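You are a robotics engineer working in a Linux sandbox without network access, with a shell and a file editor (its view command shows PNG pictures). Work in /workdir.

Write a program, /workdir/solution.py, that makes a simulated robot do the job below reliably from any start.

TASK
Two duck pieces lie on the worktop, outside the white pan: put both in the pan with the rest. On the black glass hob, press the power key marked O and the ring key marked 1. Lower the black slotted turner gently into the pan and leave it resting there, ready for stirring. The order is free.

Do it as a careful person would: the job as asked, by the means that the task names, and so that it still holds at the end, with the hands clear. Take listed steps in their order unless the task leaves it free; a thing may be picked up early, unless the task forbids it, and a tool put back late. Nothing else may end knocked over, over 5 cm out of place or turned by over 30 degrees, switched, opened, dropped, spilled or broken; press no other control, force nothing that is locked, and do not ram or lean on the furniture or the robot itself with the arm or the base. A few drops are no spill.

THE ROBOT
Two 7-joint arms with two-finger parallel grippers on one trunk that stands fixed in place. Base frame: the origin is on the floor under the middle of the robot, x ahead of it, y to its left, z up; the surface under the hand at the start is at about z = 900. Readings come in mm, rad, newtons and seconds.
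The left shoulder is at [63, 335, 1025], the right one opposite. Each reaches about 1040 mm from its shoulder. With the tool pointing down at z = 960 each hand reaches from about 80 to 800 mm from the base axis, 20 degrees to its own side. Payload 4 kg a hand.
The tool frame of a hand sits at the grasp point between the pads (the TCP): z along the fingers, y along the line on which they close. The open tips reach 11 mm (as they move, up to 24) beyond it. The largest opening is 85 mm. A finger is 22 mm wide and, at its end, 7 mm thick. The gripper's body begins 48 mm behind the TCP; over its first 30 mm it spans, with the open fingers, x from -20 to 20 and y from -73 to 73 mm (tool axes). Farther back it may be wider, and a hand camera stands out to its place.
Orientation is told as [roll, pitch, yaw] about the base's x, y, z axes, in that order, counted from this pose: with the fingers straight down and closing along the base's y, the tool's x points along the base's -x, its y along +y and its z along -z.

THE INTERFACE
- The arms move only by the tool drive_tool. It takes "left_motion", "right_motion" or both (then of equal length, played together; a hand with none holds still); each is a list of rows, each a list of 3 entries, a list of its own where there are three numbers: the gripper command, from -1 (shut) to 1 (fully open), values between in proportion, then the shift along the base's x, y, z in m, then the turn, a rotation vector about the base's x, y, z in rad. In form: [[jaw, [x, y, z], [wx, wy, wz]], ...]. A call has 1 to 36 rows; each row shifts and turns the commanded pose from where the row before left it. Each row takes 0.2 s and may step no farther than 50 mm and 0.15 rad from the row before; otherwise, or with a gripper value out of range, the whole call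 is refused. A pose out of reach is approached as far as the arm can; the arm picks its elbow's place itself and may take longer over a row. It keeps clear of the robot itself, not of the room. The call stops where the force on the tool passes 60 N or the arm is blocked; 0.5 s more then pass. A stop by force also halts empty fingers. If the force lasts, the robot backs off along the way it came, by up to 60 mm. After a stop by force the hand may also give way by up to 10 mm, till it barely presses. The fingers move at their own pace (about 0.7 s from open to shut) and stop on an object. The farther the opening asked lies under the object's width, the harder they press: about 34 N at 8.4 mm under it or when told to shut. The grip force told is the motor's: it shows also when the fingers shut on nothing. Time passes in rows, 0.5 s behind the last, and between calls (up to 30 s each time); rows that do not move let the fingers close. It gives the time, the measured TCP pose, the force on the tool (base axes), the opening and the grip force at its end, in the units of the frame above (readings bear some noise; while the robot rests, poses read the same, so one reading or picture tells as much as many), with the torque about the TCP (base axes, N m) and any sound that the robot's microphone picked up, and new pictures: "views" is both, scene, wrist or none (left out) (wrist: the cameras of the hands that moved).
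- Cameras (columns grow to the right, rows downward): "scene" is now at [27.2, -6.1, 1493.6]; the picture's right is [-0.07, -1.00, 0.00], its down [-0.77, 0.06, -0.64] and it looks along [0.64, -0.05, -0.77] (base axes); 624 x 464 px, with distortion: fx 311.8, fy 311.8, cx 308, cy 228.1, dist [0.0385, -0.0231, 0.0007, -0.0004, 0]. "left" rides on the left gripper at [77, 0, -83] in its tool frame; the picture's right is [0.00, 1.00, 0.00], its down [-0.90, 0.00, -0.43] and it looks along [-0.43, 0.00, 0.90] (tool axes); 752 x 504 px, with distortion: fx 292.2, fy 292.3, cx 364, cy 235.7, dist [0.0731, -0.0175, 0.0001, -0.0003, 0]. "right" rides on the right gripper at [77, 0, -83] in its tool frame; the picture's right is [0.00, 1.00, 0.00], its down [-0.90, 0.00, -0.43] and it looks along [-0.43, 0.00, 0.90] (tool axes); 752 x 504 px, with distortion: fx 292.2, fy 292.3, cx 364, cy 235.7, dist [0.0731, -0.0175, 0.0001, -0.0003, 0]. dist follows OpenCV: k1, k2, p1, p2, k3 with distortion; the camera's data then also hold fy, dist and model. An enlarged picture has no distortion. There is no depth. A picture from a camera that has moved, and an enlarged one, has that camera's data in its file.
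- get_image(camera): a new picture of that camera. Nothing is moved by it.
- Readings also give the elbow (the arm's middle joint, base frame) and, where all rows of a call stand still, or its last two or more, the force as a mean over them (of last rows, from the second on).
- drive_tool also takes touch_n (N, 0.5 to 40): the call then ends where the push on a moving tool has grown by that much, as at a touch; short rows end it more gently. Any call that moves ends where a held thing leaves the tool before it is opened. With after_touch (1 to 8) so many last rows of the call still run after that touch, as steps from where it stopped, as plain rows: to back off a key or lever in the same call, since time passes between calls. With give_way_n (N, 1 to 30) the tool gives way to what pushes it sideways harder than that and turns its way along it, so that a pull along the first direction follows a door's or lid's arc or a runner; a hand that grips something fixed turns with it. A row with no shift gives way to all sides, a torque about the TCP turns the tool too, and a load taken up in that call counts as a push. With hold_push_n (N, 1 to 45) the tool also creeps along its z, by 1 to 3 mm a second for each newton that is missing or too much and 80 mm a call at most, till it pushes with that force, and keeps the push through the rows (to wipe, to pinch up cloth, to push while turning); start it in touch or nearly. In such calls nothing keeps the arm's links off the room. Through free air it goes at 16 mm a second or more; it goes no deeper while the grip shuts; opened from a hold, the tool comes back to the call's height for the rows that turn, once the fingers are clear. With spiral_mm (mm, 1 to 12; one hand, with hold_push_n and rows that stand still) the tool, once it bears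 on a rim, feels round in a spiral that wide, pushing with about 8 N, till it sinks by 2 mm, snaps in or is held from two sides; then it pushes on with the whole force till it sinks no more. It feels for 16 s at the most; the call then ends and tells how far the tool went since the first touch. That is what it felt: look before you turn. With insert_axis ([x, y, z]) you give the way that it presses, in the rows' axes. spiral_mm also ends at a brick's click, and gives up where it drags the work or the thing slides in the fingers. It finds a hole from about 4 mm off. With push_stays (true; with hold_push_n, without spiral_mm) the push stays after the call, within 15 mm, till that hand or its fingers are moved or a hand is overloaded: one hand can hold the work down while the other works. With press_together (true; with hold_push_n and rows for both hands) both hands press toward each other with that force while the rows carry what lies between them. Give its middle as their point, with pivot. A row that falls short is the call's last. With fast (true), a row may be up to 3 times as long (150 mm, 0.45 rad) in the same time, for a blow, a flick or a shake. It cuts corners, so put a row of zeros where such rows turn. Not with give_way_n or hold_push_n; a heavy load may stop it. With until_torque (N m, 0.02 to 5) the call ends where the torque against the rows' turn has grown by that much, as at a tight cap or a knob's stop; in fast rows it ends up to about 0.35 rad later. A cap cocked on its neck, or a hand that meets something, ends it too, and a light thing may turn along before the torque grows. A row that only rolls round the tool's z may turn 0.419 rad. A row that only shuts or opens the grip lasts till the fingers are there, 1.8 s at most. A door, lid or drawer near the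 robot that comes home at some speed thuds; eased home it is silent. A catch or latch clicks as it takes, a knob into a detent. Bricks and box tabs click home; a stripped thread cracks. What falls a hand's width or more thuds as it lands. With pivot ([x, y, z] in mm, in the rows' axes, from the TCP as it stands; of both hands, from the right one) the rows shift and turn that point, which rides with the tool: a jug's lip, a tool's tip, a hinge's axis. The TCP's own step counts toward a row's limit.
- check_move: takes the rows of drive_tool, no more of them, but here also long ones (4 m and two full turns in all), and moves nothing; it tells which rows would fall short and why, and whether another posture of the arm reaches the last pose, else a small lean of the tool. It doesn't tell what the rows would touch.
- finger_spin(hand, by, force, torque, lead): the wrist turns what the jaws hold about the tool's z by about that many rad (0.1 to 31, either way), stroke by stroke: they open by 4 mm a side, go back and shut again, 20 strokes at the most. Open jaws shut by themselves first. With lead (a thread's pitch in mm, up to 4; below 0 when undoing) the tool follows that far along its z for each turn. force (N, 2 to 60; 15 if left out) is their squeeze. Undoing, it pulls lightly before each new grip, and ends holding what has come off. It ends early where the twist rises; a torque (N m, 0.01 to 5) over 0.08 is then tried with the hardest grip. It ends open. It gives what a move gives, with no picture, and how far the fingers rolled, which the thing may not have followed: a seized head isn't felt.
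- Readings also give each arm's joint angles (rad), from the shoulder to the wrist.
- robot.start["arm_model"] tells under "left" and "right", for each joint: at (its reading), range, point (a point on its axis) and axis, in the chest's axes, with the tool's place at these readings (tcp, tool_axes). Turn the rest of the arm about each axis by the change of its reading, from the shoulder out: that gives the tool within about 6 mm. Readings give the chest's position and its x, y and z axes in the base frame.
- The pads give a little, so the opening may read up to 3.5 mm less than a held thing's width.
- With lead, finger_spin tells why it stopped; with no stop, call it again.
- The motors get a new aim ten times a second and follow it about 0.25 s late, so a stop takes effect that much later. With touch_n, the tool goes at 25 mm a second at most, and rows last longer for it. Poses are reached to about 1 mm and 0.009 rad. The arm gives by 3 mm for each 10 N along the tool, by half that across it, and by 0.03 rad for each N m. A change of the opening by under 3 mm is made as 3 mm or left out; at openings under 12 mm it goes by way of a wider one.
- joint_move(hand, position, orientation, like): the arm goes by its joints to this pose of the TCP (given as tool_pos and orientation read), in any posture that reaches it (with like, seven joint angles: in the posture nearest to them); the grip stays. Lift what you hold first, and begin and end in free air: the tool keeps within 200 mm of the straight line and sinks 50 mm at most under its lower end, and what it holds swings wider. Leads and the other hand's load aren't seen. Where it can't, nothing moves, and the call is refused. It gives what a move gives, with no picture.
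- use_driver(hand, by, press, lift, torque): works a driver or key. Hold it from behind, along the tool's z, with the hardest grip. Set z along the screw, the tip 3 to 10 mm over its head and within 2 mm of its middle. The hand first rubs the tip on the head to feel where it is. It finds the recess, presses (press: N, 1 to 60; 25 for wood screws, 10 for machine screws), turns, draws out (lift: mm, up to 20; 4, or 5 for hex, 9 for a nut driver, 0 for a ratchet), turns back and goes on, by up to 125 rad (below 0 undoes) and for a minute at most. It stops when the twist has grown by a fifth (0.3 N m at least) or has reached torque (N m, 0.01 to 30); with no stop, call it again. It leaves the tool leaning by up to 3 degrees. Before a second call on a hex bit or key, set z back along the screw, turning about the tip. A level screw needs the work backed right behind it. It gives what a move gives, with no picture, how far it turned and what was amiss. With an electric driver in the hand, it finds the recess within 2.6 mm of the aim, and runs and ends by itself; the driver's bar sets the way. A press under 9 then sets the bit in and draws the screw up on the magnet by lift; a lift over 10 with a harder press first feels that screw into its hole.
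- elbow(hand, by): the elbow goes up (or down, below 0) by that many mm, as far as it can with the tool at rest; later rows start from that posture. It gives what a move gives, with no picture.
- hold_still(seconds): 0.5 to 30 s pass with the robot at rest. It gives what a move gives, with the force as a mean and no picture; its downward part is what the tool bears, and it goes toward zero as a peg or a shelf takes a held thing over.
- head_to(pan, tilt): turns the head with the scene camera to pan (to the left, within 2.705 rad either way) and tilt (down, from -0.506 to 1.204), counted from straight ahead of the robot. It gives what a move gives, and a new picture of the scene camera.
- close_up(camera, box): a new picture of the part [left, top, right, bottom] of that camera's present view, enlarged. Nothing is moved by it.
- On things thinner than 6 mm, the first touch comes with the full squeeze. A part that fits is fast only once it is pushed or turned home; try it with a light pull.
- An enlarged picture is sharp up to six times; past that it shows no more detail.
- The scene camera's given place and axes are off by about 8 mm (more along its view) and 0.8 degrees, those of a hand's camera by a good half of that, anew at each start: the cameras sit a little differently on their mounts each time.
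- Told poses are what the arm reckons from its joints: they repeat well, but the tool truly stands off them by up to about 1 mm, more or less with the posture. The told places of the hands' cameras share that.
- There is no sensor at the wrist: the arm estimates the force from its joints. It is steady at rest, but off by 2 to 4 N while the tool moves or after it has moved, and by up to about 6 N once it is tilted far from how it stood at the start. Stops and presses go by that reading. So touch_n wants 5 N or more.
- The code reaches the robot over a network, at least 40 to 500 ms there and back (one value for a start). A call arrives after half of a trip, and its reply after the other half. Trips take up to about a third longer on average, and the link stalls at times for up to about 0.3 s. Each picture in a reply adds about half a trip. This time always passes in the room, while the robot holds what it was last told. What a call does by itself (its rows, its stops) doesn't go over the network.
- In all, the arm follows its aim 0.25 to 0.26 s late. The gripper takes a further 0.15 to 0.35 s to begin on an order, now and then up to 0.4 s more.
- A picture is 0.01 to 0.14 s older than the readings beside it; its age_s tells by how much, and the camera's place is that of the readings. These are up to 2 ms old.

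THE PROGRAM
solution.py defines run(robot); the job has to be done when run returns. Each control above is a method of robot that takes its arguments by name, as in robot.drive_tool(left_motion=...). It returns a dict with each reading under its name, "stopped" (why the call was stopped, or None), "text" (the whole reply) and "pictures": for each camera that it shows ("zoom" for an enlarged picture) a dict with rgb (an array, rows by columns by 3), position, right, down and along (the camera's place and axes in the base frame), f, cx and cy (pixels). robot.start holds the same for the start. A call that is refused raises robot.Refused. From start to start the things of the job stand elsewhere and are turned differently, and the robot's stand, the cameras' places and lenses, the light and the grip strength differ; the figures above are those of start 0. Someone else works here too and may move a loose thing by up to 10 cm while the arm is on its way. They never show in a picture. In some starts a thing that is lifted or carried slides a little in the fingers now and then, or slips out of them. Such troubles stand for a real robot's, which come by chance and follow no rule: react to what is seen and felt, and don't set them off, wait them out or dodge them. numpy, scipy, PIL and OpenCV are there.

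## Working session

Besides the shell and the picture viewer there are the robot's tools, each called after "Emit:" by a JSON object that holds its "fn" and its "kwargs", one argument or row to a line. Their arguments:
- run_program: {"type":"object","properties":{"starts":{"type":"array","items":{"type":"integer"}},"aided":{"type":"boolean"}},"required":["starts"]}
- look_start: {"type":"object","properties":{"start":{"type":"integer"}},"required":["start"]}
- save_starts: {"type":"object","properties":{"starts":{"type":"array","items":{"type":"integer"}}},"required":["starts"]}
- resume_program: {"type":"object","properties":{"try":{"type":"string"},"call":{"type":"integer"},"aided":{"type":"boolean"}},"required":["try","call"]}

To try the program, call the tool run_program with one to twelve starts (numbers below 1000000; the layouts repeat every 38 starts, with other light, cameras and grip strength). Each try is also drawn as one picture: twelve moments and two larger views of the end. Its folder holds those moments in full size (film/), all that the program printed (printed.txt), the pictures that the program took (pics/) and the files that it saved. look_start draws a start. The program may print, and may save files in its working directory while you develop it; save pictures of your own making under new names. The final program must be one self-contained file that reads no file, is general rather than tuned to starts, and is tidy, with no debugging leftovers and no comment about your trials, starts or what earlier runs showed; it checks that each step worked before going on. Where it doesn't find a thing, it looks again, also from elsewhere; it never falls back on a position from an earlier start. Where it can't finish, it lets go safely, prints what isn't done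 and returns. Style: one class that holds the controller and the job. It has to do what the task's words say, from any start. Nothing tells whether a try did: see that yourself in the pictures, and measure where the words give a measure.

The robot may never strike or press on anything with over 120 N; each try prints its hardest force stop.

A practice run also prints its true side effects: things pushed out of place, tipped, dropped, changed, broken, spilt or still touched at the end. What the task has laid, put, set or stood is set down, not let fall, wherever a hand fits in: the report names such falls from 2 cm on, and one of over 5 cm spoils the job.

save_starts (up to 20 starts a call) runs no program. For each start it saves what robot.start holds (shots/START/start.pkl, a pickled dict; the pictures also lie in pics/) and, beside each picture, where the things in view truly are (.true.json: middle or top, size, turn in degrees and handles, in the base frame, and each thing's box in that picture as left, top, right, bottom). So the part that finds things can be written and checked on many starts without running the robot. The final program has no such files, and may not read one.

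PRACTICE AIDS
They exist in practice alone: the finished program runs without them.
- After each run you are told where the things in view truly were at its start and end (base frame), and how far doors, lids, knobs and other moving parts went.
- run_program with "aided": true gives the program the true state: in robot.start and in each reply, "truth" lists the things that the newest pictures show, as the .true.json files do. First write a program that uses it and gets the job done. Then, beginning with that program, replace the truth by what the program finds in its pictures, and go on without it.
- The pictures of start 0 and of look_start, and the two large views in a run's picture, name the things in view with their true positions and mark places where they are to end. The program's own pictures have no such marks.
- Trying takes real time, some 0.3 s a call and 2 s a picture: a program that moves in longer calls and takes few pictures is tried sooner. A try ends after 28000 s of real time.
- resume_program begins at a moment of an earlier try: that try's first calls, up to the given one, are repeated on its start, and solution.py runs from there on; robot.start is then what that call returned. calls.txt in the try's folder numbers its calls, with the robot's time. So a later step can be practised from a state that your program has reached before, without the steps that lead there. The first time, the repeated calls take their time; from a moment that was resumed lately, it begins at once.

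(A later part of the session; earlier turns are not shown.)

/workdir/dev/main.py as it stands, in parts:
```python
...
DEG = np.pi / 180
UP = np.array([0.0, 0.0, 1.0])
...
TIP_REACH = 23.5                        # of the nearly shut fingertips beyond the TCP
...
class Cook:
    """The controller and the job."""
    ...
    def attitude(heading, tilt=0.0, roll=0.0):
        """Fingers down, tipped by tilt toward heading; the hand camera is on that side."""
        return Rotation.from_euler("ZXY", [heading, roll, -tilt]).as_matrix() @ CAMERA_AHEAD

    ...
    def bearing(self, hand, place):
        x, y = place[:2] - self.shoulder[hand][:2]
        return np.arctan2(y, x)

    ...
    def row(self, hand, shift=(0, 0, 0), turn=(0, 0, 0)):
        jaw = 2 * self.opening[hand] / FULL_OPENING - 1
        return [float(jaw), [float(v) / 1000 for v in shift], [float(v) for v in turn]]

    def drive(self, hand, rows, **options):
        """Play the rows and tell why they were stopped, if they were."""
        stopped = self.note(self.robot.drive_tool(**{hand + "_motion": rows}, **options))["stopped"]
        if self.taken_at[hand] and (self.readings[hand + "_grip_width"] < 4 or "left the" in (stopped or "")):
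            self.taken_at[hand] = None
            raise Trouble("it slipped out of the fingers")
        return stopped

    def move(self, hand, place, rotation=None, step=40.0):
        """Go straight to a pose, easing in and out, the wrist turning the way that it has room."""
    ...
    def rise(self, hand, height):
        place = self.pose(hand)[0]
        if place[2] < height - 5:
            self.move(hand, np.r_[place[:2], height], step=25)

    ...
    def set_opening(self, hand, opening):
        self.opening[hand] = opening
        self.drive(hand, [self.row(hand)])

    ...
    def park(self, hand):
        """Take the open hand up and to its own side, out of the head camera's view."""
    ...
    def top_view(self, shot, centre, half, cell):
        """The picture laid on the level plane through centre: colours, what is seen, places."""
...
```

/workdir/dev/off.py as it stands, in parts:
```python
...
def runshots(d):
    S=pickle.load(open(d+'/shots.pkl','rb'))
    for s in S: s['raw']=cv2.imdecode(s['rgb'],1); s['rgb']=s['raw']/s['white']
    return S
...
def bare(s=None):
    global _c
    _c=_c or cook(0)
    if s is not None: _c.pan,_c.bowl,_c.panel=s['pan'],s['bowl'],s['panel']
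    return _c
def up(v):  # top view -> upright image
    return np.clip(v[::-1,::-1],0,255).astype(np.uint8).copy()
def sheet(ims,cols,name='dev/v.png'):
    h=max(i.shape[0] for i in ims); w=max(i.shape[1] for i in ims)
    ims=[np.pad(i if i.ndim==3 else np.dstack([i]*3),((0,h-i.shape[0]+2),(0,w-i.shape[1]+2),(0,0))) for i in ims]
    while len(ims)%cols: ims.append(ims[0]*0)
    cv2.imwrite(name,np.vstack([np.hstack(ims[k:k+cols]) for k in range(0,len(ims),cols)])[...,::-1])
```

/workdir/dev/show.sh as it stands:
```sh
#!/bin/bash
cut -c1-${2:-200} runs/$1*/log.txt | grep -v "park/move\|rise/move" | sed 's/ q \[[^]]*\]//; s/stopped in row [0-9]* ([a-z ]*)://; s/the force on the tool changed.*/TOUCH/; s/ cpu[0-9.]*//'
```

```bash
cd /workdir && cat runs/007_start10/printed.txt; dev/show.sh 007_start10 190 | head -150
```

```text
Duck piece: the duck piece is out of reach
All done.
      TRUE duck pi 36.0 [472.0, 304.0, 914.0] -122.0 0 [900.0, 929.0]
      TRUE duck pi 31.0 [391.0, -273.0, 912.0] 118.0 0 [900.0, 925.0]
      TRUE slotted 336.0 [804.0, 157.0, 916.0] -175.0 0 [900.0, 932.0]
   find_pan (shot0) -> (0.24 [794,-96,963] 0.00)
   find_panel (shot0) -> (0.51 [564,-114,906] 0.00)
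   find_bowl (shot0) -> (0.46 [641,381,1000] 0.00)
7 23s r look_down/move 16 [761.9, -107.2, 1088.1] F [-1.9, -2.2, 1.1] w 85.1  
   find_pan (shot1) -> (0.48 [840,-104,963] 0.00)
   map_meat () -> 0
   find_ducks (shot2) -> (([460,289,914] ~) ([386,-260,914] ~) ([887,416,914] ~) ([904,510,914] ~))
12 34s r look_down/move 23 [446.9, 269.4, 1060.5] F [-2.1, -1.0, 0.5] w 85.1  
   find_ducks (shot3) -> (([472,306,914] ~))
   plan_duck_grip (right shot3) -> ([465,303,928] R(22,30,0) 51.55)
14 37s r pick_duck/move 8 [464.6, 302.9, 1010.5] F [-2.4, 0.1, 0.6] w 51.3  
   find_ducks (shot4) -> (([473,306,914] ~))
16 38s r pick_duck/move 5 [465.8, 301.7, 967.1] F [-1.5, -0.8, 0.8] w 51.3  
17 42s r pick_duck/lower 16 [466.3, 302.5, 927.2] F [-1.8, -0.3, 1.0] w 51.3  
18 44s r grasp/set_opening 1 [466.3, 302.4, 927.4] F [-1.9, -0.3, 1.3] w 15.6  
      TRUE duck pi 36.0 [470.0, 308.0, 914.0] -124.0 0 [900.0, 929.0]
      TRUE duck pi 36.0 [470.0, 308.0, 997.0] -124.0 0 [983.0, 1012.0]
20 49s r look_down/move 16 [806.8, -113.4, 1088.1] F [-0.5, -0.9, 1.4] w 14.7  
      TRUE duck pi 36.0 [812.0, -108.0, 1075.0] -130.0 0 [1061.0, 1090.0]
      TRUE duck pi 36.0 [812.0, -108.0, 1074.0] -130.0 0 [1060.0, 1089.0]
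   find_pan (shot5) -> (0.50 [839,-104,963] 0.00)
   plan_duck_spot (right) -> ([803,-110,938] R(17,25,0))
22 51s r place_duck/move 6 [802.6, -109.1, 1010.3] F [-2.6, -0.6, 0.2] w 14.7  
      TRUE duck pi 36.0 [806.0, -104.0, 997.0] -130.0 5 [980.0, 1013.0]
23 53s r place_duck/move 5 [802.2, -110.1, 972.4] F [-2.8, -3.1, 0.3] w 14.7  
      TRUE duck pi 36.0 [806.0, -105.0, 959.0] -130.0 5 [943.0, 975.0]
24 57s r place_duck/lower 17 [802.8, -110.0, 940.2] F [-1.1, -2.4, 2.5] w 14.7  TOUCH
      TRUE duck pi 36.0 [807.0, -105.0, 927.0] -130.0 5 [910.0, 943.0]
25 58s r place_duck/lower 5 [802.7, -110.0, 939.8] F [-1.5, -1.5, 3.9] w 14.7  TOUCH
      TRUE duck pi 36.0 [807.0, -105.0, 926.0] -130.0 4 [910.0, 942.0]
26 60s r release/set_opening 1 [801.6, -110.5, 938.8] F [-1.0, -1.4, 0.8] w 25.3  
      TRUE duck pi 36.0 [803.0, -106.0, 927.0] -128.0 7 [909.0, 944.0]
      TRUE duck pi 36.0 [803.0, -105.0, 927.0] -128.0 7 [909.0, 944.0]
28 63s r look_down/move 4 [805.4, -113.3, 1087.5] F [-0.9, 1.7, 0.8] w 85.1  
   find_pan (shot6) -> (0.52 [840,-102,963] 0.00)
   map_meat () -> 986
   find_ducks (shot7) -> (([385,-260,914] ~) ([886,416,914] ~) ([904,510,914] ~))
33 72s r look_down/move 11 [360.6, -265.6, 1059.5] F [-2.6, 0.2, 0.7] w 85.1  
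   find_ducks (shot8) -> (([394,-269,914] ~))
   plan_duck_grip (right shot8) -> ([394,-269,926] R(1,-0,0) 60.68)
35 73s r pick_duck/move 4 [394.6, -269.1, 1009.5] F [-2.9, 0.2, 0.4] w 61.2  
   find_ducks (shot9) -> (([393,-270,914] ~))
37 75s r pick_duck/move 5 [392.6, -269.9, 966.3] F [-2.0, 1.1, 0.0] w 61.2  
38 79s r pick_duck/lower 17 [392.3, -269.5, 925.2] F [-3.4, -0.9, 0.6] w 61.2  
39 80s r grasp/set_opening 1 [392.3, -269.4, 925.6] F [-3.5, -0.8, 2.5] w 23.7  
      TRUE duck pi 31.0 [391.0, -267.0, 912.0] 119.0 0 [900.0, 925.0]
      TRUE duck pi 31.0 [391.0, -268.0, 997.0] 119.0 0 [985.0, 1009.0]
41 86s r look_down/move 14 [807.7, -110.8, 1087.1] F [-2.1, -0.5, -0.2] w 22.3  
      TRUE duck pi 31.0 [812.0, -107.0, 1075.0] 131.0 30 [1052.0, 1098.0]
      TRUE duck pi 31.0 [812.0, -107.0, 1076.0] 131.0 30 [1053.0, 1099.0]
   find_pan (shot10) -> (0.49 [839,-104,963] 0.00)
   plan_duck_spot (right) -> ([821,-54,938] R(17,30,0))
43 88s r place_duck/move 6 [820.6, -54.6, 1011.0] F [-1.3, -0.2, 0.0] w 22.3  
      TRUE duck pi 31.0 [825.0, -51.0, 999.0] 131.0 30 [976.0, 1022.0]
44 90s r place_duck/move 5 [819.9, -54.2, 972.9] F [-1.7, 0.5, -0.5] w 22.3  
      TRUE duck pi 31.0 [825.0, -51.0, 961.0] 131.0 30 [938.0, 984.0]
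45 94s r place_duck/lower 18 [821.1, -54.0, 940.2] F [-1.4, -0.9, 1.4] w 22.3  TOUCH
      TRUE duck pi 31.0 [826.0, -50.0, 928.0] 131.0 30 [905.0, 951.0]
46 95s r place_duck/lower 5 [820.4, -54.0, 940.3] F [-1.3, -0.4, 1.7] w 22.3  TOUCH
      TRUE duck pi 31.0 [825.0, -50.0, 928.0] 131.0 30 [905.0, 951.0]
47 96s r release/set_opening 1 [820.2, -54.1, 939.2] F [-1.6, 0.0, 0.8] w 32.9  
      TRUE duck pi 31.0 [841.0, -50.0, 926.0] 139.0 6 [912.0, 940.0]
      TRUE duck pi 31.0 [840.0, -50.0, 926.0] 137.0 6 [911.0, 940.0]
49 100s r look_down/move 5 [805.7, -113.7, 1087.7] F [-2.5, 0.0, 1.7] w 85.1  
   find_pan (shot11) -> (0.50 [840,-102,963] 0.00)
   map_meat () -> 714
   find_ducks (shot12) -> (([886,417,914] ~) ([903,510,914] ~))
54 109s l look_down/move 14 [861.5, 414.4, 1059.3] F [2.6, 0.8, -0.6] w 85.1  
   find_ducks (shot13) -> (([982,461,914] ~))
PRINT Duck piece: the duck piece is out of reach
58 118s r look_down/move 17 [807.3, -111.6, 1088.2] F [-1.4, -0.9, 1.7] w 85.1  
      TRUE duck pi 36.0 [803.0, -105.0, 926.0] -128.0 7 [909.0, 944.0]
   find_pan (shot14) -> (0.50 [840,-102,963] 0.00)
   map_meat () -> 0
   find_ducks (shot15) -> (([886,416,914] ~) ([899,509,914] ~))
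63 127s l look_down/move 14 [861.9, 414.2, 1060.2] F [2.4, 0.8, -1.6] w 85.1  
   find_ducks (shot16) -> ()
67 136s r look_down/move 17 [806.6, -111.9, 1087.1] F [-2.0, 0.4, -0.4] w 85.1  
   find_pan (shot17) -> (0.51 [842,-102,963] 0.00)
   map_meat () -> 0
   find_ducks (shot18) -> (([886,416,914] ~) ([902,509,914] ~))
72 145s l look_down/move 14 [876.6, 503.2, 1059.7] F [2.9, 1.3, 0.3] w 85.1  
   find_ducks (shot19) -> ()
76 155s r look_down/move 17 [808.9, -112.8, 1088.5] F [-2.2, -1.0, 0.7] w 85.1  
      TRUE duck pi 31.0 [841.0, -50.0, 926.0] 143.0 4 [912.0, 939.0]
      TRUE duck pi 31.0 [841.0, -50.0, 926.0] 144.0 4 [912.0, 939.0]
   find_pan (shot20) -> (0.51 [840,-102,963] 0.00)
   map_meat () -> 0
      TRUE duck pi 31.0 [842.0, -51.0, 925.0] 154.0 4 [911.0, 939.0]
   find_ducks (shot21) -> (([886,416,914] ~) ([902,509,914] ~))
81 166s r read_hob/move 14 [523.7, -115.2, 1039.9] F [-3.3, 0.6, 0.7] w 85.1  
   find_panel (shot22) -> (0.51 [575,-117,906] -0.01)
   hob [0, 0, 0] [0.0, 0.0] (False, False)
84 169s r press/move 6 [576.6, 13.5, 977.8] F [-1.1, 0.0, 1.0] w 0.0  
85 171s r press/move 5 [577.3, 13.5, 943.9] F [-0.6, 0.0, 1.9] w 0.0  
86 174s r switch_on_ring/press 14 [577.1, 13.3, 928.6] F [-2.0, -0.9, 5.2] w 0.0  ['heard: click']
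88 178s r read_hob/move 6 [535.0, -116.5, 1040.4] F [-2.7, 0.0, 0.3] w 85.1  
   find_panel (shot24) -> (0.51 [575,-116,906] 0.00)
   hob [337, 335, 335] [0.99, 0.97] (True, np.False_)
91 181s r press/move 4 [575.6, -135.8, 977.9] F [-3.5, 0.3, -0.6] w 0.0  
92 182s r press/move 5 [574.9, -136.4, 943.4] F [-3.1, 0.7, 1.4] w 0.0  
93 186s r switch_on_ring/press 14 [575.1, -136.0, 928.4] F [-3.3, 0.1, 5.4] w 0.0  ['heard: click']
95 189s r read_hob/move 4 [535.1, -115.7, 1039.2] F [-1.2, -1.1, -0.1] w 85.1  
   find_panel (shot26) -> (0.51 [575,-116,906] 0.00)
   hob [231, 332, 333] [0.66, 0.65] (True, np.True_)
   find_turner (shot28) -> (0.77 [779,153,913] 3.21)
   plan_turner_grip () -> (left [815,155,929] R(4,35,0) False)
101 200s l look_down/move 16 [779.0, 153.7, 1124.7] F [1.5, 2.1, -0.1] w 85.1  
   find_bowl (shot29) -> (0.08 [786,334,1000] 0.00)
   find_turner (shot29) -> (0.80 [806,165,913] 3.21)
   find_turner (shot29) -> (0.78 [810,164,913] 3.23)
   plan_turner_grip () -> (left [860,168,929] R(5,35,0) False)
103 203s l pick_turner/move 5 [860.5, 168.0, 1039.7] F [1.5, 2.5, 0.2] w 40.0  
   find_turner (shot30) -> (0.59 [804,164,913] 3.21)
   find_turner (shot30) -> (0.57 [805,164,913] 3.23)
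105 206s l pick_turner/move 3 [855.7, 167.2, 1023.7] F [1.2, 0.2, 0.2] w 40.0  
106 208s l pick_turner/move 7 [856.1, 168.2, 954.3] F [1.7, 0.9, 0.6] w 40.0  
      TRUE duck pi 31.0 [842.0, -51.0, 925.0] 156.0 2 [912.0, 939.0]
107 211s l pick_turner/lower 11 [856.0, 168.6, 928.8] F [2.6, 2.0, 0.1] w 40.0  
      TRUE duck pi 31.0 [842.0, -51.0, 925.0] 156.0 4 [911.0, 939.0]
108 212s l grasp/set_opening 1 [856.0, 168.7, 929.1] F [2.1, 1.7, 0.0] w 21.2  
      TRUE duck pi 31.0 [842.0, -51.0, 925.0] 157.0 4 [911.0, 939.0]
      TRUE slotted 336.0 [803.0, 161.0, 916.0] -172.0 0 [900.0, 932.0]
109 215s l pick_turner/move 10 [855.6, 168.4, 1040.6] F [2.2, 0.9, -0.5] w 21.2  
      TRUE duck pi 31.0 [842.0, -51.0, 925.0] 158.0 4 [911.0, 939.0]
      TRUE slotted 336.0 [803.0, 160.0, 1027.0] -172.0 0 [1011.0, 1043.0]
110 219s l set_down/move 21 [389.9, 86.1, 1040.1] F [2.8, 0.5, 0.7] w 21.2  
      TRUE duck pi 31.0 [843.0, -52.0, 925.0] 160.0 3 [912.0, 939.0]
      TRUE slotted 336.0 [413.0, 133.0, 1027.0] 63.0 1 [1009.0, 1045.0]
111 222s l set_down/move 8 [389.4, 85.5, 952.5] F [1.5, 0.0, 0.2] w 21.2  
      TRUE slotted 336.0 [412.0, 133.0, 940.0] 63.0 0 [923.0, 956.0]
112 224s l set_down/lower 10 [389.7, 85.3, 928.5] F [1.9, 0.8, 1.7] w 21.2  
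      TRUE slotted 336.0 [412.0, 132.0, 916.0] 63.0 0 [900.0, 932.0]
113 225s l release/set_opening 1 [389.8, 85.4, 928.6] F [2.0, 0.9, 2.3] w 41.2  
      TRUE slotted 336.0 [412.0, 133.0, 916.0] 63.0 0 [900.0, 932.0]
   find_turner (shot31) -> (0.85 [407,129,913] 1.12)
   plan_turner_grip () -> (right [377,67,929] R(64,35,0) True)
118 240s r look_down/move 20 [406.1, 128.4, 1124.5] F [-3.7, -0.6, 1.5] w 85.1  
   find_bowl (shot32) -> (0.09 [666,328,1000] 0.00)
   find_turner (shot32) -> (0.80 [416,144,913] 1.12)
   find_turner (shot32) -> (0.80 [412,136,913] 1.09)
   plan_turner_grip () -> (right [380,75,929] R(62,35,0) True)
120 243s r pick_turner/move 5 [381.3, 74.0, 1040.0] F [-1.4, -0.5, 1.1] w 40.0  
   find_turner (shot33) -> (0.72 [421,158,913] 1.12)
   find_turner (shot33) -> (0.71 [409,130,913] 1.09)
122 245s r pick_turner/move 3 [376.7, 69.8, 1025.2] F [-1.0, 0.1, 0.1] w 40.0  
123 247s r pick_turner/move 7 [376.6, 68.7, 952.8] F [-0.8, 0.0, 1.3] w 40.0  
```

View /workdir/runs/007_start10/film.png

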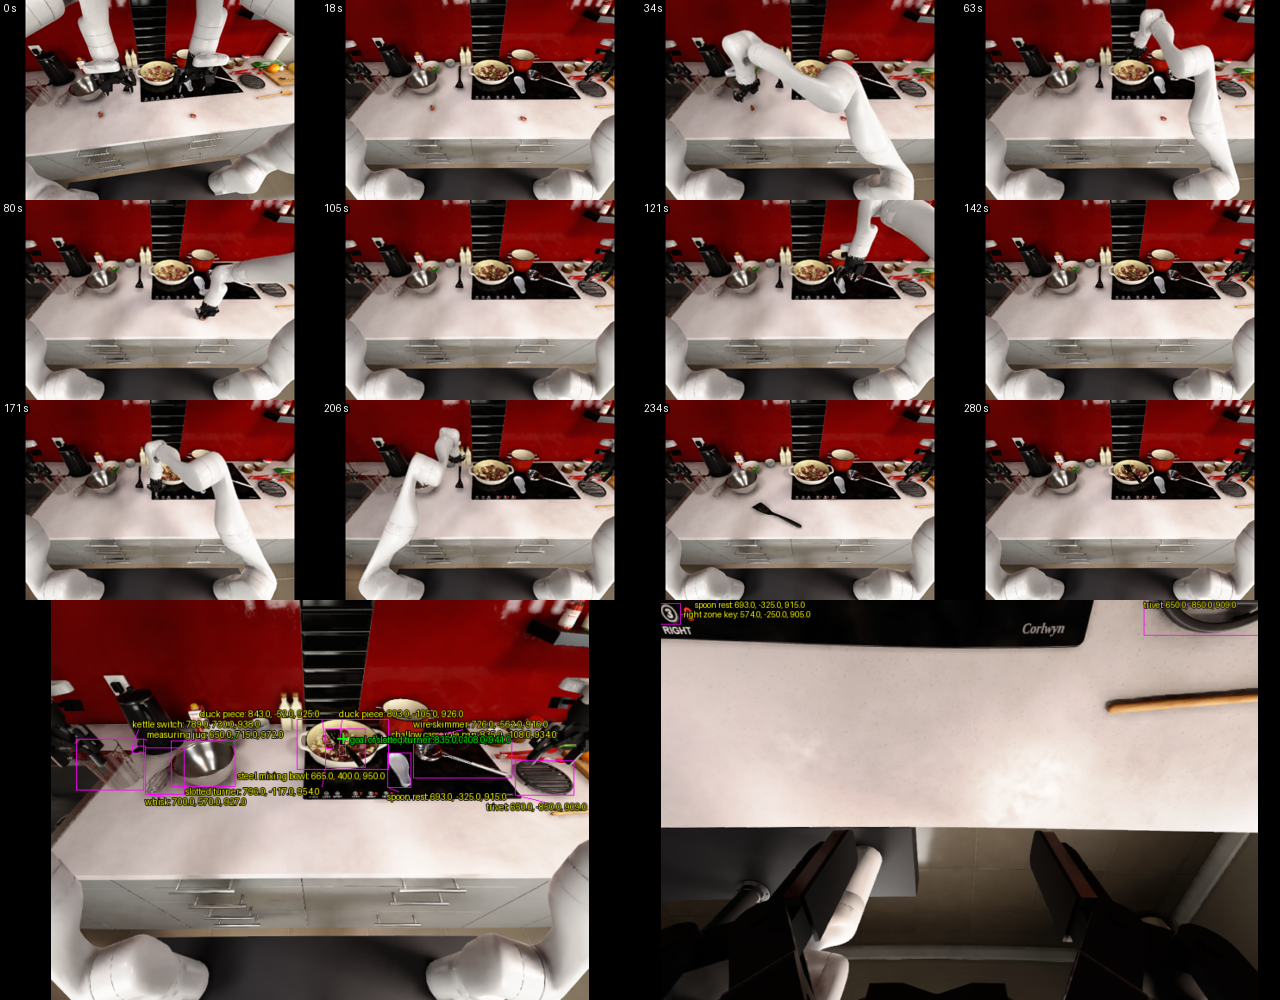

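```bash
cd /workdir && sed -n 15,20p runs/007_start10/calls.txt | cut -c1-400; cat > dev/exp_grip.py <<'E'

def run(robot):
    c=Cook(robot); out=[]
    T={}
    _n=c.note
    def note(r):
        for t in r.get('truth',[]):
            if t['name']=='duck piece' and t['size'] in ([36,30,29],[31,39,25]): T[t['size'][0]]=t
        return _n(r)
    c.note=note; note(robot.start)
    c.park('left'); h='right'
    for k,rel,under in ((31,10,99),(36,58,4)):
        t=T[k]; ctr=np.array(t['centre'])
        b=c.bearing(h,ctr)
        head=(t['yaw']+rel-90)*DEG
        head=b+((head-b+np.pi/2)%np.pi-np.pi/2)
        tilt=30*DEG if ctr[1]>200 else 0
        R=c.attitude(head,tilt); c.opening[h]=50
        p=np.r_[ctr[:2],902+11*np.sin(tilt)]-TIP_REACH*R[:,2]; p[:2]+=7*R[:2,2]
        c.rise(h,1000)
        c.move(h,np.r_[p[:2],1000],R)
        c.move(h,p,step=12)
        for o in np.arange(40,9,-3.1):
            c.set_opening(h,o); r=c.readings
            out.append(f'{k} ask {o:.1f} w {r[h+"_grip_width"]} f {r[h+"_gripper_force"]} t {r["time"]} {T[k]}')
            if r[h+"_grip_width"]-o>1 and under<10: break
        if under>10:
            c.set_opening(h,0); r=c.readings; out.append(f'{k} shut w {r[h+"_grip_width"]} f {r[h+"_gripper_force"]}')
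        c.drive(h,[c.row(h,6*UP)]*2+[c.row(h)]*30); r=c.readings
        out.append(f'{k} lifted w {r[h+"_grip_width"]} f {r[h+"_gripper_force"]} {T[k]} {r["text"][-300:] if "heard" in r["text"] else ""}')
        c.drive(h,[c.row(h,-6*UP)]*2)
        c.set_opening(h,50)
        for o in np.arange(37,9,-3.1):
            c.set_opening(h,o); r=c.readings
            out.append(f'{k} again {o:.1f} w {r[h+"_grip_width"]} f {r[h+"_gripper_force"]}')
            if r[h+"_grip_width"]-o>1: break
        c.set_opening(h,50)
        c.rise(h,1000)
    open('log.txt','w').write('\n'.join(out))
E
cat dev/main.py dev/exp_grip.py > solution.py
```

```text
15 36.7 s get_image
16 38.3 s drive_tool
17 42.1 s drive_tool
18 43.5 s drive_tool
19 45.4 s drive_tool
20 49.2 s drive_tool
```

Emit:
{"fn": "run_program", "kwargs": {
  "starts": [10,2],
  "aided": true
}}

```text
start 10: the program ran to its end; ended at 86 s after 48 calls; force stops 0; side effects: duck broken; picture: runs/008_start10/film.png
truly, at the start (base frame, mm): duck piece middle [472.0, 304.0, 914.0], turned -122.0 degrees; shallow casserole pan middle [835.0, -108.0, 934.0], turned -90.0 degrees; duck piece middle [391.0, -273.0, 912.0], turned 118.0 degrees; hob power key middle [574.0, 10.0, 905.0], slid to -0.0 (shut 0.0, open 2.0); left zone key middle [574.0, -140.0, 905.0], slid to -0.0 (shut 0.0, open 2.0); slotted turner middle [804.0, 157.0, 916.0], turned -175.0 degrees; minus key middle [574.0, -35.0, 905.0], slid to -0.0 (shut 0.0, open 2.0); middle zone key middle [574.0, -195.0, 905.0], slid to -0.0 (shut 0.0, open 2.0); right zone key middle [574.0, -250.0, 905.0], slid to -0.0 (shut 0.0, open 2.0); plus key middle [574.0, -75.0, 905.0], slid to -0.0 (shut 0.0, open 2.0)
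truly, at the end (base frame, mm): duck piece middle [470.0, 306.0, 914.0], turned -121.0 degrees; shallow casserole pan middle [835.0, -108.0, 934.0], turned -90.0 degrees; duck piece middle [392.0, -274.0, 912.0], turned 118.0 degrees; hob power key middle [574.0, 10.0, 905.0], slid to -0.0 (shut 0.0, open 2.0); left zone key middle [574.0, -140.0, 905.0], slid to -0.0 (shut 0.0, open 2.0); slotted turner middle [804.0, 157.0, 916.0], turned -175.0 degrees; steel mixing bowl middle [665.0, 400.0, 950.0], turned -90.0 degrees; top drawer unit drawer middle [590.0, 350.0, 777.0], slid to 0.0 (shut 0.0, open 635.0); measuring jug middle [650.0, 715.0, 972.0], turned -102.0 degrees; minus key middle [574.0, -35.0, 905.0], slid to -0.0 (shut 0.0, open 2.0); whisk middle [700.0, 570.0, 927.0], turned 178.0 degrees; second drawer unit drawer middle [590.0, 350.0, 633.0], slid to 0.0 (shut 0.0, open 635.0); plus key middle [574.0, -75.0, 905.0], slid to -0.0 (shut 0.0, open 2.0); egg middle [890.0, 388.0, 928.0], turned -127.0 degrees; egg dish middle [885.0, 410.0, 934.0], turned -90.0 degrees; kettle switch middle [789.0, 730.0, 938.0], turned to 0.0 degrees (shut 0.0, open 14.0)
truly, parts that move: hob power key slides from 0 (shut) to 2 (open) mm: -0 at the start, -0 to -0 on the way, -0 at the end; left zone key slides from 0 (shut) to 2 (open) mm: -0 at the start, -0 to -0 on the way, -0 at the end; minus key slides from 0 (shut) to 2 (open) mm: -0 at the start, -0 to -0 on the way, -0 at the end; middle zone key slides from 0 (shut) to 2 (open) mm: -0 at the start, -0 to -0 on the way, -0 at the end; right zone key slides from 0 (shut) to 2 (open) mm: -0 at the start, -0 to -0 on the way, -0 at the end; plus key slides from 0 (shut) to 2 (open) mm: -0 at the start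, -0 to -0 on the way, -0 at the end; top drawer unit drawer slides from 0 (shut) to 635 (open) mm: 0 at the start, 0 to 0 on the way, 0 at the end; kettle switch turns from 0 (shut) to 14 (open) degrees: 0 at the start, 0 to 0 on the way, 0 at the end

start 2: the program ran to its end; ended at 78 s after 47 calls; force stops 0; side effects: none; picture: runs/008_start2/film.png
truly, at the start (base frame, mm): duck piece middle [373.0, -64.0, 914.0], turned 92.0 degrees; shallow casserole pan middle [836.0, -108.0, 934.0], turned -90.0 degrees; duck piece middle [315.0, 53.0, 912.0], turned 174.0 degrees; hob power key middle [574.0, 10.0, 905.0], slid to -0.0 (shut 0.0, open 2.0); left zone key middle [574.0, -140.0, 905.0], slid to -0.0 (shut 0.0, open 2.0); slotted turner middle [576.0, 157.0, 916.0], turned 3.0 degrees; middle zone key middle [574.0, -195.0, 905.0], slid to -0.0 (shut 0.0, open 2.0); right zone key middle [574.0, -250.0, 905.0], slid to -0.0 (shut 0.0, open 2.0); minus key middle [574.0, -35.0, 905.0], slid to -0.0 (shut 0.0, open 2.0); plus key middle [574.0, -75.0, 905.0], slid to -0.0 (shut 0.0, open 2.0)
truly, at the end (base frame, mm): duck piece middle [375.0, -66.0, 914.0], turned 92.0 degrees; shallow casserole pan middle [836.0, -108.0, 934.0], turned -90.0 degrees; duck piece middle [317.0, 53.0, 912.0], turned 174.0 degrees; hob power key middle [574.0, 10.0, 905.0], slid to -0.0 (shut 0.0, open 2.0); left zone key middle [574.0, -140.0, 905.0], slid to -0.0 (shut 0.0, open 2.0); slotted turner middle [576.0, 157.0, 916.0], turned 3.0 degrees; plus key middle [574.0, -75.0, 905.0], slid to -0.0 (shut 0.0, open 2.0); minus key middle [574.0, -35.0, 905.0], slid to -0.0 (shut 0.0, open 2.0); middle zone key middle [574.0, -195.0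, 905.0], slid to -0.0 (shut 0.0, open 2.0); right zone key middle [574.0, -250.0, 905.0], slid to -0.0 (shut 0.0, open 2.0); measuring jug middle [650.0, 715.0, 972.0], turned -102.0 degrees; steel mixing bowl middle [665.0, 400.0, 950.0], turned -90.0 degrees; whisk middle [700.0, 570.0, 927.0], turned 178.0 degrees; duck piece middle [751.0, -104.0, 919.0], turned -90.0 degrees; duck piece middle [756.0, -41.0, 920.0], turned -90.0 degrees; duck piece middle [771.0, -32.0, 920.0], turned -90.0 degrees
truly, parts that move: hob power key slides from 0 (shut) to 2 (open) mm: -0 at the start, -0 to -0 on the way, -0 at the end; left zone key slides from 0 (shut) to 2 (open) mm: -0 at the start, -0 to -0 on the way, -0 at the end; middle zone key slides from 0 (shut) to 2 (open) mm: -0 at the start, -0 to -0 on the way, -0 at the end; right zone key slides from 0 (shut) to 2 (open) mm: -0 at the start, -0 to -0 on the way, -0 at the end; minus key slides from 0 (shut) to 2 (open) mm: -0 at the start, -0 to -0 on the way, -0 at the end; plus key slides from 0 (shut) to 2 (open) mm: -0 at the start, -0 to -0 on the way, -0 at the end; top drawer unit drawer slides from 0 (shut) to 635 (open) mm: 0 at the start, 0 to 0 on the way, 0 at the end; kettle switch turns from 0 (shut) to 14 (open) degrees: 0 at the start, 0 to 0 on the way, 0 at the end
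```

```bash
cd /workdir && for d in runs/008*; do echo $d; sed "s/{'name.*'centre'/c/; s/'box.*//; s/'size[^]]*\]//" $d/log.txt | cut -c1-170; echo; done; head -1 runs/008_start10/log.txt
```

```text
runs/008_start10
31 ask 40.0 w 40.5 f 0.1 t 16.8 c: [391.0, -273.0, 912.0], , 'yaw': 118.0, 'tilt': 0, 'foot_top_z': [900.0, 925.0]}
31 ask 36.9 w 37.3 f 0.1 t 18.1 c: [391.0, -273.0, 912.0], , 'yaw': 118.0, 'tilt': 0, 'foot_top_z': [900.0, 925.0]}
31 ask 33.8 w 34.5 f 0.1 t 19.3 c: [391.0, -273.0, 912.0], , 'yaw': 118.0, 'tilt': 0, 'foot_top_z': [900.0, 925.0]}
31 ask 30.7 w 31.3 f 0.0 t 20.6 c: [392.0, -273.0, 912.0], , 'yaw': 118.0, 'tilt': 0, 'foot_top_z': [900.0, 925.0]}
31 ask 27.6 w 28.8 f 5.4 t 21.9 c: [392.0, -274.0, 912.0], , 'yaw': 118.0, 'tilt': 0, 'foot_top_z': [900.0, 925.0]}
31 ask 24.5 w 28.1 f 13.0 t 23.1 c: [392.0, -274.0, 912.0], , 'yaw': 118.0, 'tilt': 0, 'foot_top_z': [900.0, 925.0]}
31 ask 21.4 w 27.1 f 25.0 t 24.8 c: [392.0, -274.0, 912.0], , 'yaw': 118.0, 'tilt': 0, 'foot_top_z': [900.0, 925.0]}
31 ask 18.3 w 24.4 f 32.9 t 26.1 c: [392.0, -274.0, 912.0], , 'yaw': 118.0, 'tilt': 0, 'foot_top_z': [900.0, 925.0]}
31 ask 15.2 w 23.2 f 37.2 t 27.3 c: [392.0, -274.0, 912.0], , 'yaw': 118.0, 'tilt': 0, 'foot_top_z': [900.0, 925.0]}
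31 ask 12.1 w 23.2 f 37.2 t 28.1 c: [392.0, -274.0, 912.0], , 'yaw': 118.0, 'tilt': 0, 'foot_top_z': [900.0, 925.0]}
31 shut w 23.2 f 36.8
31 lifted w 23.2 f 37.4 c: [392.0, -274.0, 924.0], , 'yaw': 118.0, 'tilt': 0, 'foot_top_z': [911.0, 936.0]} 
31 again 37.0 w 36.8 f 0.0
31 again 33.9 w 33.6 f 0.1
31 again 30.8 w 30.8 f 0.0
31 again 27.7 w 27.6 f 0.0
31 again 24.6 w 24.8 f 0.5
31 again 21.5 w 23.9 f 10.0
36 ask 40.0 w 40.0 f 0.1 t 56.0 c: [472.0, 304.0, 914.0], , 'yaw': -122.0, 'tilt': 0, 'foot_top_z': [900.0, 929.0]}
36 ask 36.9 w 37.3 f 0.1 t 57.3 c: [472.0, 304.0, 914.0], , 'yaw': -122.0, 'tilt': 0, 'foot_top_z': [900.0, 929.0]}
36 ask 33.8 w 34.0 f 0.1 t 58.5 c: [472.0, 304.0, 914.0], , 'yaw': -122.0, 'tilt': 0, 'foot_top_z': [900.0, 929.0]}
36 ask 30.7 w 31.3 f 0.0 t 59.8 c: [472.0, 304.0, 914.0], , 'yaw': -122.0, 'tilt': 0, 'foot_top_z': [900.0, 929.0]}
36 ask 27.6 w 28.1 f 0.0 t 61.1 c: [472.0, 304.0, 914.0], , 'yaw': -122.0, 'tilt': 0, 'foot_top_z': [900.0, 929.0]}
36 ask 24.5 w 23.9 f 0.1 t 62.4 c: [471.0, 305.0, 914.0], , 'yaw': -123.0, 'tilt': 0, 'foot_top_z': [900.0, 929.0]}
36 ask 21.4 w 21.2 f 0.0 t 63.6 c: [470.0, 306.0, 914.0], , 'yaw': -122.0, 'tilt': 0, 'foot_top_z': [900.0, 929.0]}
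36 ask 18.3 w 20.0 f 6.6 t 64.9 c: [470.0, 307.0, 914.0], , 'yaw': -121.0, 'tilt': 0, 'foot_top_z': [900.0, 929.0]}
36 lifted w 20.0 f 6.1 c: [470.0, 306.0, 927.0], , 'yaw': -121.0, 'tilt': 0, 'foot_top_z': [912.0, 941.0]} 
36 again 37.0 w 37.5 f 0.0
36 again 33.9 w 33.6 f 0.0
36 again 30.8 w 30.4 f 0.0
36 again 27.7 w 27.6 f 0.1
36 again 24.6 w 24.4 f 0.0
36 again 21.5 w 21.6 f 0.0
36 again 18.4 w 20.5 f 5.3

runs/008_start2
31 ask 40.0 w 40.0 f 0.2 t 15.8 c: [315.0, 53.0, 912.0], , 'yaw': 174.0, 'tilt': 0, 'foot_top_z': [900.0, 925.0]}
31 ask 36.9 w 37.2 f 0.0 t 17.1 c: [315.0, 53.0, 912.0], , 'yaw': 174.0, 'tilt': 0, 'foot_top_z': [900.0, 925.0]}
31 ask 33.8 w 34.1 f 0.0 t 18.3 c: [315.0, 53.0, 912.0], , 'yaw': 174.0, 'tilt': 0, 'foot_top_z': [900.0, 925.0]}
31 ask 30.7 w 31.2 f 0.1 t 19.5 c: [316.0, 53.0, 912.0], , 'yaw': 174.0, 'tilt': 0, 'foot_top_z': [900.0, 925.0]}
31 ask 27.6 w 28.9 f 5.0 t 20.8 c: [317.0, 53.0, 912.0], , 'yaw': 174.0, 'tilt': 0, 'foot_top_z': [900.0, 925.0]}
31 ask 24.5 w 28.3 f 10.6 t 21.8 c: [317.0, 53.0, 912.0], , 'yaw': 174.0, 'tilt': 0, 'foot_top_z': [900.0, 925.0]}
31 ask 21.4 w 28.1 f 18.9 t 22.7 c: [317.0, 53.0, 912.0], , 'yaw': 174.0, 'tilt': 0, 'foot_top_z': [900.0, 925.0]}
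31 ask 18.3 w 27.6 f 34.2 t 23.9 c: [317.0, 53.0, 912.0], , 'yaw': 174.0, 'tilt': 0, 'foot_top_z': [900.0, 925.0]}
31 ask 15.2 w 27.6 f 33.6 t 24.6 c: [317.0, 53.0, 912.0], , 'yaw': 174.0, 'tilt': 0, 'foot_top_z': [900.0, 925.0]}
31 ask 12.1 w 27.6 f 33.7 t 25.4 c: [317.0, 53.0, 912.0], , 'yaw': 174.0, 'tilt': 0, 'foot_top_z': [900.0, 925.0]}
31 shut w 27.6 f 33.7
31 lifted w 27.6 f 33.9 c: [317.0, 53.0, 925.0], , 'yaw': 174.0, 'tilt': 0, 'foot_top_z': [912.0, 937.0]} 
31 again 37.0 w 37.2 f 0.1
31 again 33.9 w 34.1 f 0.1
31 again 30.8 w 31.2 f 0.1
31 again 27.7 w 28.3 f 1.6
31 again 24.6 w 28.3 f 11.0
36 ask 40.0 w 40.3 f 0.1 t 49.2 c: [373.0, -64.0, 914.0], , 'yaw': 92.0, 'tilt': 0, 'foot_top_z': [900.0, 929.0]}
36 ask 36.9 w 36.4 f 0.0 t 50.4 c: [373.0, -64.0, 914.0], , 'yaw': 92.0, 'tilt': 0, 'foot_top_z': [900.0, 929.0]}
36 ask 33.8 w 33.5 f 0.1 t 51.7 c: [373.0, -64.0, 914.0], , 'yaw': 92.0, 'tilt': 0, 'foot_top_z': [900.0, 929.0]}
36 ask 30.7 w 30.4 f 0.1 t 52.9 c: [373.0, -64.0, 914.0], , 'yaw': 92.0, 'tilt': 0, 'foot_top_z': [900.0, 929.0]}
36 ask 27.6 w 27.6 f 0.1 t 54.2 c: [373.0, -64.0, 914.0], , 'yaw': 92.0, 'tilt': 0, 'foot_top_z': [900.0, 929.0]}
36 ask 24.5 w 24.4 f 0.0 t 55.4 c: [374.0, -65.0, 914.0], , 'yaw': 92.0, 'tilt': 0, 'foot_top_z': [900.0, 929.0]}
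36 ask 21.4 w 21.6 f 0.0 t 56.7 c: [375.0, -66.0, 914.0], , 'yaw': 91.0, 'tilt': 0, 'foot_top_z': [900.0, 929.0]}
36 ask 18.3 w 20.8 f 5.6 t 57.9 c: [375.0, -66.0, 914.0], , 'yaw': 91.0, 'tilt': 0, 'foot_top_z': [900.0, 929.0]}
36 lifted w 20.8 f 5.3 c: [376.0, -66.0, 927.0], , 'yaw': 91.0, 'tilt': 0, 'foot_top_z': [912.0, 941.0]} 
36 again 37.0 w 37.2 f 0.0
36 again 33.9 w 34.1 f 0.1
36 again 30.8 w 31.2 f 0.0
36 again 27.7 w 28.1 f 0.0
36 again 24.6 w 25.2 f 0.0
36 again 21.5 w 21.3 f 0.1
36 again 18.4 w 20.8 f 6.0

31 ask 40.0 w 40.5 f 0.1 t 16.8 {'name': 'duck piece', 'centre': [391.0, -273.0, 912.0], 'size': [31.0, 39.0, 25.0], 'yaw': 118.0, 'tilt': 0, 'foot_top_z': [900.0, 925.0]}
```

```bash
cd /workdir && dev/show.sh 007_start0 170 | sed -n '/hob.*True_/,$p' | grep -v "TRUE duck" | head -90
```

```text
   hob [229, 324, 325] [0.63, 0.6] (True, np.True_)
   find_turner (shot19) -> (0.77 [773,129,913] 2.93)
   plan_turner_grip () -> (left [810,121,929] R(-12,25,0) False)
74 159s l look_down/move 16 [772.5, 128.8, 1124.3] F [0.4, 0.9, -0.3] w 85.2  
   find_bowl (shot20) -> (0.18 [748,297,1000] 0.00)
   find_turner (shot20) -> (0.75 [740,150,913] 3.00)
   find_turner (shot20) -> (0.76 [741,150,913] 2.98)
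   plan_turner_grip () -> (left [794,142,929] R(-9,25,0) False)
76 162s l pick_turner/move 5 [794.1, 142.4, 1039.7] F [1.0, 0.4, 1.1] w 40.0  
   find_turner (shot21) -> (0.60 [738,150,913] 3.00)
   find_turner (shot21) -> (0.60 [737,151,913] 2.98)
78 165s l pick_turner/move 3 [789.1, 142.8, 1025.2] F [0.2, 0.1, 0.8] w 40.0  
79 167s l pick_turner/move 7 [789.7, 142.5, 952.9] F [2.7, 0.1, 0.2] w 40.0  
80 170s l pick_turner/lower 10 [789.9, 142.7, 929.9] F [0.2, 0.2, 0.9] w 40.0  
81 172s l grasp/set_opening 1 [789.8, 142.5, 930.0] F [-0.1, -0.9, 0.6] w 21.6  
      TRUE slotted 336.0 [734.0, 151.0, 916.0] 171.0 0 [900.0, 932.0]
82 175s l pick_turner/move 10 [789.7, 143.1, 1039.8] F [-0.2, 0.2, -1.0] w 21.6  
      TRUE slotted 336.0 [734.0, 151.0, 1026.0] 171.0 0 [1009.0, 1042.0]
83 179s l set_down/move 19 [384.8, 83.5, 1039.6] F [0.7, 1.2, -2.0] w 21.6  
      TRUE slotted 336.0 [413.0, 132.0, 1026.0] 60.0 1 [1009.0, 1042.0]
84 182s l set_down/move 8 [384.0, 83.8, 954.4] F [0.0, 0.7, -1.4] w 21.6  
      TRUE slotted 336.0 [412.0, 133.0, 940.0] 60.0 1 [924.0, 957.0]
85 185s l set_down/lower 11 [384.4, 83.5, 929.6] F [-0.7, 1.8, 2.4] w 21.6  
      TRUE slotted 336.0 [412.0, 132.0, 916.0] 60.0 1 [899.0, 933.0]
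86 186s l release/set_opening 1 [384.3, 83.5, 927.8] F [-1.2, 0.6, -0.6] w 41.6  
      TRUE slotted 336.0 [412.0, 132.0, 916.0] 60.0 0 [900.0, 932.0]
   find_turner (shot22) -> (0.78 [425,111,913] 1.05)
   plan_turner_grip () -> (right [390,51,929] R(60,35,0) True)
91 202s r look_down/move 19 [425.3, 111.8, 1124.1] F [-0.2, 0.4, 2.4] w 85.2  
   find_bowl (shot23) -> (0.20 [656,294,1000] 0.00)
   find_turner (shot23) -> (0.82 [416,132,913] 1.05)
   find_turner (shot23) -> (0.77 [414,128,913] 1.05)
   plan_turner_grip () -> (right [379,68,929] R(60,35,0) True)
93 205s r pick_turner/move 5 [378.1, 67.4, 1040.4] F [0.4, -0.5, 1.9] w 40.0  
   find_turner (shot24) -> (0.71 [422,143,913] 1.05)
   find_turner (shot24) -> (0.66 [426,154,913] 1.07)
   plan_turner_grip () -> (right [393,94,929] R(61,35,0) True)
95 208s r pick_turner/move 3 [393.7, 94.4, 1039.6] F [-1.0, -2.4, 1.5] w 40.0  
   find_turner (shot25) -> (0.70 [420,140,913] 1.05)
   find_turner (shot25) -> (0.65 [412,124,913] 1.05)
   plan_turner_grip () -> (right [377,65,929] R(60,35,0) True)
97 211s r pick_turner/move 3 [376.6, 64.3, 1040.2] F [0.0, -0.5, 1.0] w 40.0  
   find_turner (shot26) -> (0.71 [424,146,913] 1.05)
   find_turner (shot26) -> (0.66 [425,152,913] 1.07)
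   plan_turner_grip () -> (right [392,91,929] R(61,35,0) True)
99 213s r pick_turner/move 3 [392.2, 91.7, 1039.7] F [-0.1, 0.8, 2.5] w 40.0  
   find_turner (shot27) -> (0.70 [422,143,913] 1.05)
   find_turner (shot27) -> (0.65 [413,126,913] 1.05)
PRINT Turner: the turner doesn't stay where it was seen
   find_turner (shot28) -> (0.79 [425,111,913] 1.05)
   plan_turner_grip () -> (right [390,51,929] R(60,35,0) True)
104 229s r look_down/move 19 [425.3, 108.7, 1125.9] F [-1.1, -1.2, 0.3] w 85.2  
   find_bowl (shot29) -> (0.19 [656,294,1000] 0.00)
   find_turner (shot29) -> (0.82 [413,129,913] 1.05)
   find_turner (shot29) -> (0.77 [413,128,913] 1.05)
   plan_turner_grip () -> (right [378,68,929] R(60,35,0) True)
106 233s r pick_turner/move 5 [378.1, 69.5, 1038.9] F [0.0, 1.0, 1.8] w 40.0  
   find_turner (shot30) -> (0.72 [422,143,913] 1.05)
   find_turner (shot30) -> (0.66 [413,126,913] 1.05)
108 235s r pick_turner/move 3 [378.2, 66.5, 1025.6] F [0.4, 1.4, 3.2] w 40.0  
109 238s r pick_turner/move 7 [379.0, 66.0, 953.9] F [0.7, -0.9, 1.1] w 40.0  
110 241s r pick_turner/lower 11 [378.7, 66.1, 928.5] F [1.7, -1.5, 1.8] w 40.0  
111 243s r grasp/set_opening 1 [378.7, 66.1, 928.9] F [1.4, -1.2, 2.5] w 22.0  
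      TRUE slotted 336.0 [415.0, 131.0, 916.0] 61.0 0 [900.0, 932.0]
112 246s r pick_turner/move 10 [379.2, 66.9, 1039.9] F [0.5, 0.4, 0.8] w 22.0  
      TRUE slotted 336.0 [415.0, 132.0, 1027.0] 61.0 0 [1010.0, 1044.0]
   plan_turner_rest (right) -> ([-147,-33,0] 0.22 0.16)
113 251s r lay_turner_in_pan/move 20 [723.3, -186.8, 1052.3] F [0.0, -0.5, 1.3] w 22.0  
      TRUE slotted 336.0 [791.0, -170.0, 1023.0] 14.0 13 [969.0, 1077.0]
      TRUE slotted 336.0 [790.0, -170.0, 1023.0] 14.0 13 [969.0, 1077.0]
   find_pan (shot31) -> (0.29 [839,-159,963] 0.00)
115 253s r lay_turner_in_pan/move 3 [725.3, -184.2, 1052.5] F [-1.0, -0.3, 0.7] w 22.0  
      TRUE slotted 336.0 [793.0, -168.0, 1023.0] 14.0 13 [969.0, 1077.0]
116 255s r lay_turner_in_pan/move 6 [724.3, -184.8, 1022.5] F [0.5, 1.0, 1.8] w 22.0  
      TRUE slotted 336.0 [792.0, -169.0, 993.0] 14.0 13 [939.0, 1047.0]
117 260s r lay_turner_in_pan/lower 24 [724.8, -184.8, 981.4] F [-0.2, -1.3, 2.8] w 22.0  the force 
      TRUE slotted 336.0 [793.0, -169.0, 954.0] 13.0 12 [905.0, 1004.0]
118 262s r lay_turner_in_pan/lower 7 [724.9, -184.7, 981.4] F [-0.2, -2.0, 1.6] w 22.0  the force on
      TRUE slotted 336.0 [793.0, -169.0, 954.0] 14.0 12 [905.0, 1004.0]
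119 263s r release/set_opening 1 [724.8, -184.7, 981.4] F [-0.4, -1.9, 1.2] w 40.4  
      TRUE slotted 336.0 [793.0, -168.0, 954.0] 13.0 12 [902.0, 1005.0]
120 265s r lay_turner_in_pan/move 7 [710.1, -188.1, 1041.8] F [0.1, 0.0, 0.6] w 40.4  
121 267s r look_down/move 5 [780.3, -171.9, 1096.6] F [0.4, -1.3, -0.3] w 85.2  
   find_turner (shot32) -> (0.49 [789,-173,948] 0.26)
   turner_rests_in_pan () -> True
PRINT All done.
```

```bash
cd /workdir && cat > dev/t3.py <<'E'
from off import *
S=runshots('runs/007_start0')
ims=[]
for i in [23,24,21,31,32]:
    s=S[i]; c=bare(s)
    ims.append(s['raw'][::1,::1])
    ctr=np.array([412,132,913.]) if i in (23,24) else np.array([734,151,913.]) if i==21 else np.r_[c.pan[:2],950]
    v,seen,_=c.top_view(s,ctr,(250,250),1)
    v=up(v); m=~seen[::-1,::-1]; v[m]=v[m]*.6+[0,70,0]
    ims.append(v)
ims=[cv2.resize(i,None,fx=.7,fy=.7,interpolation=cv2.INTER_AREA) for i in ims]
sheet(ims,4)
E
python3 dev/t3.py
```

```text
(no output)
```

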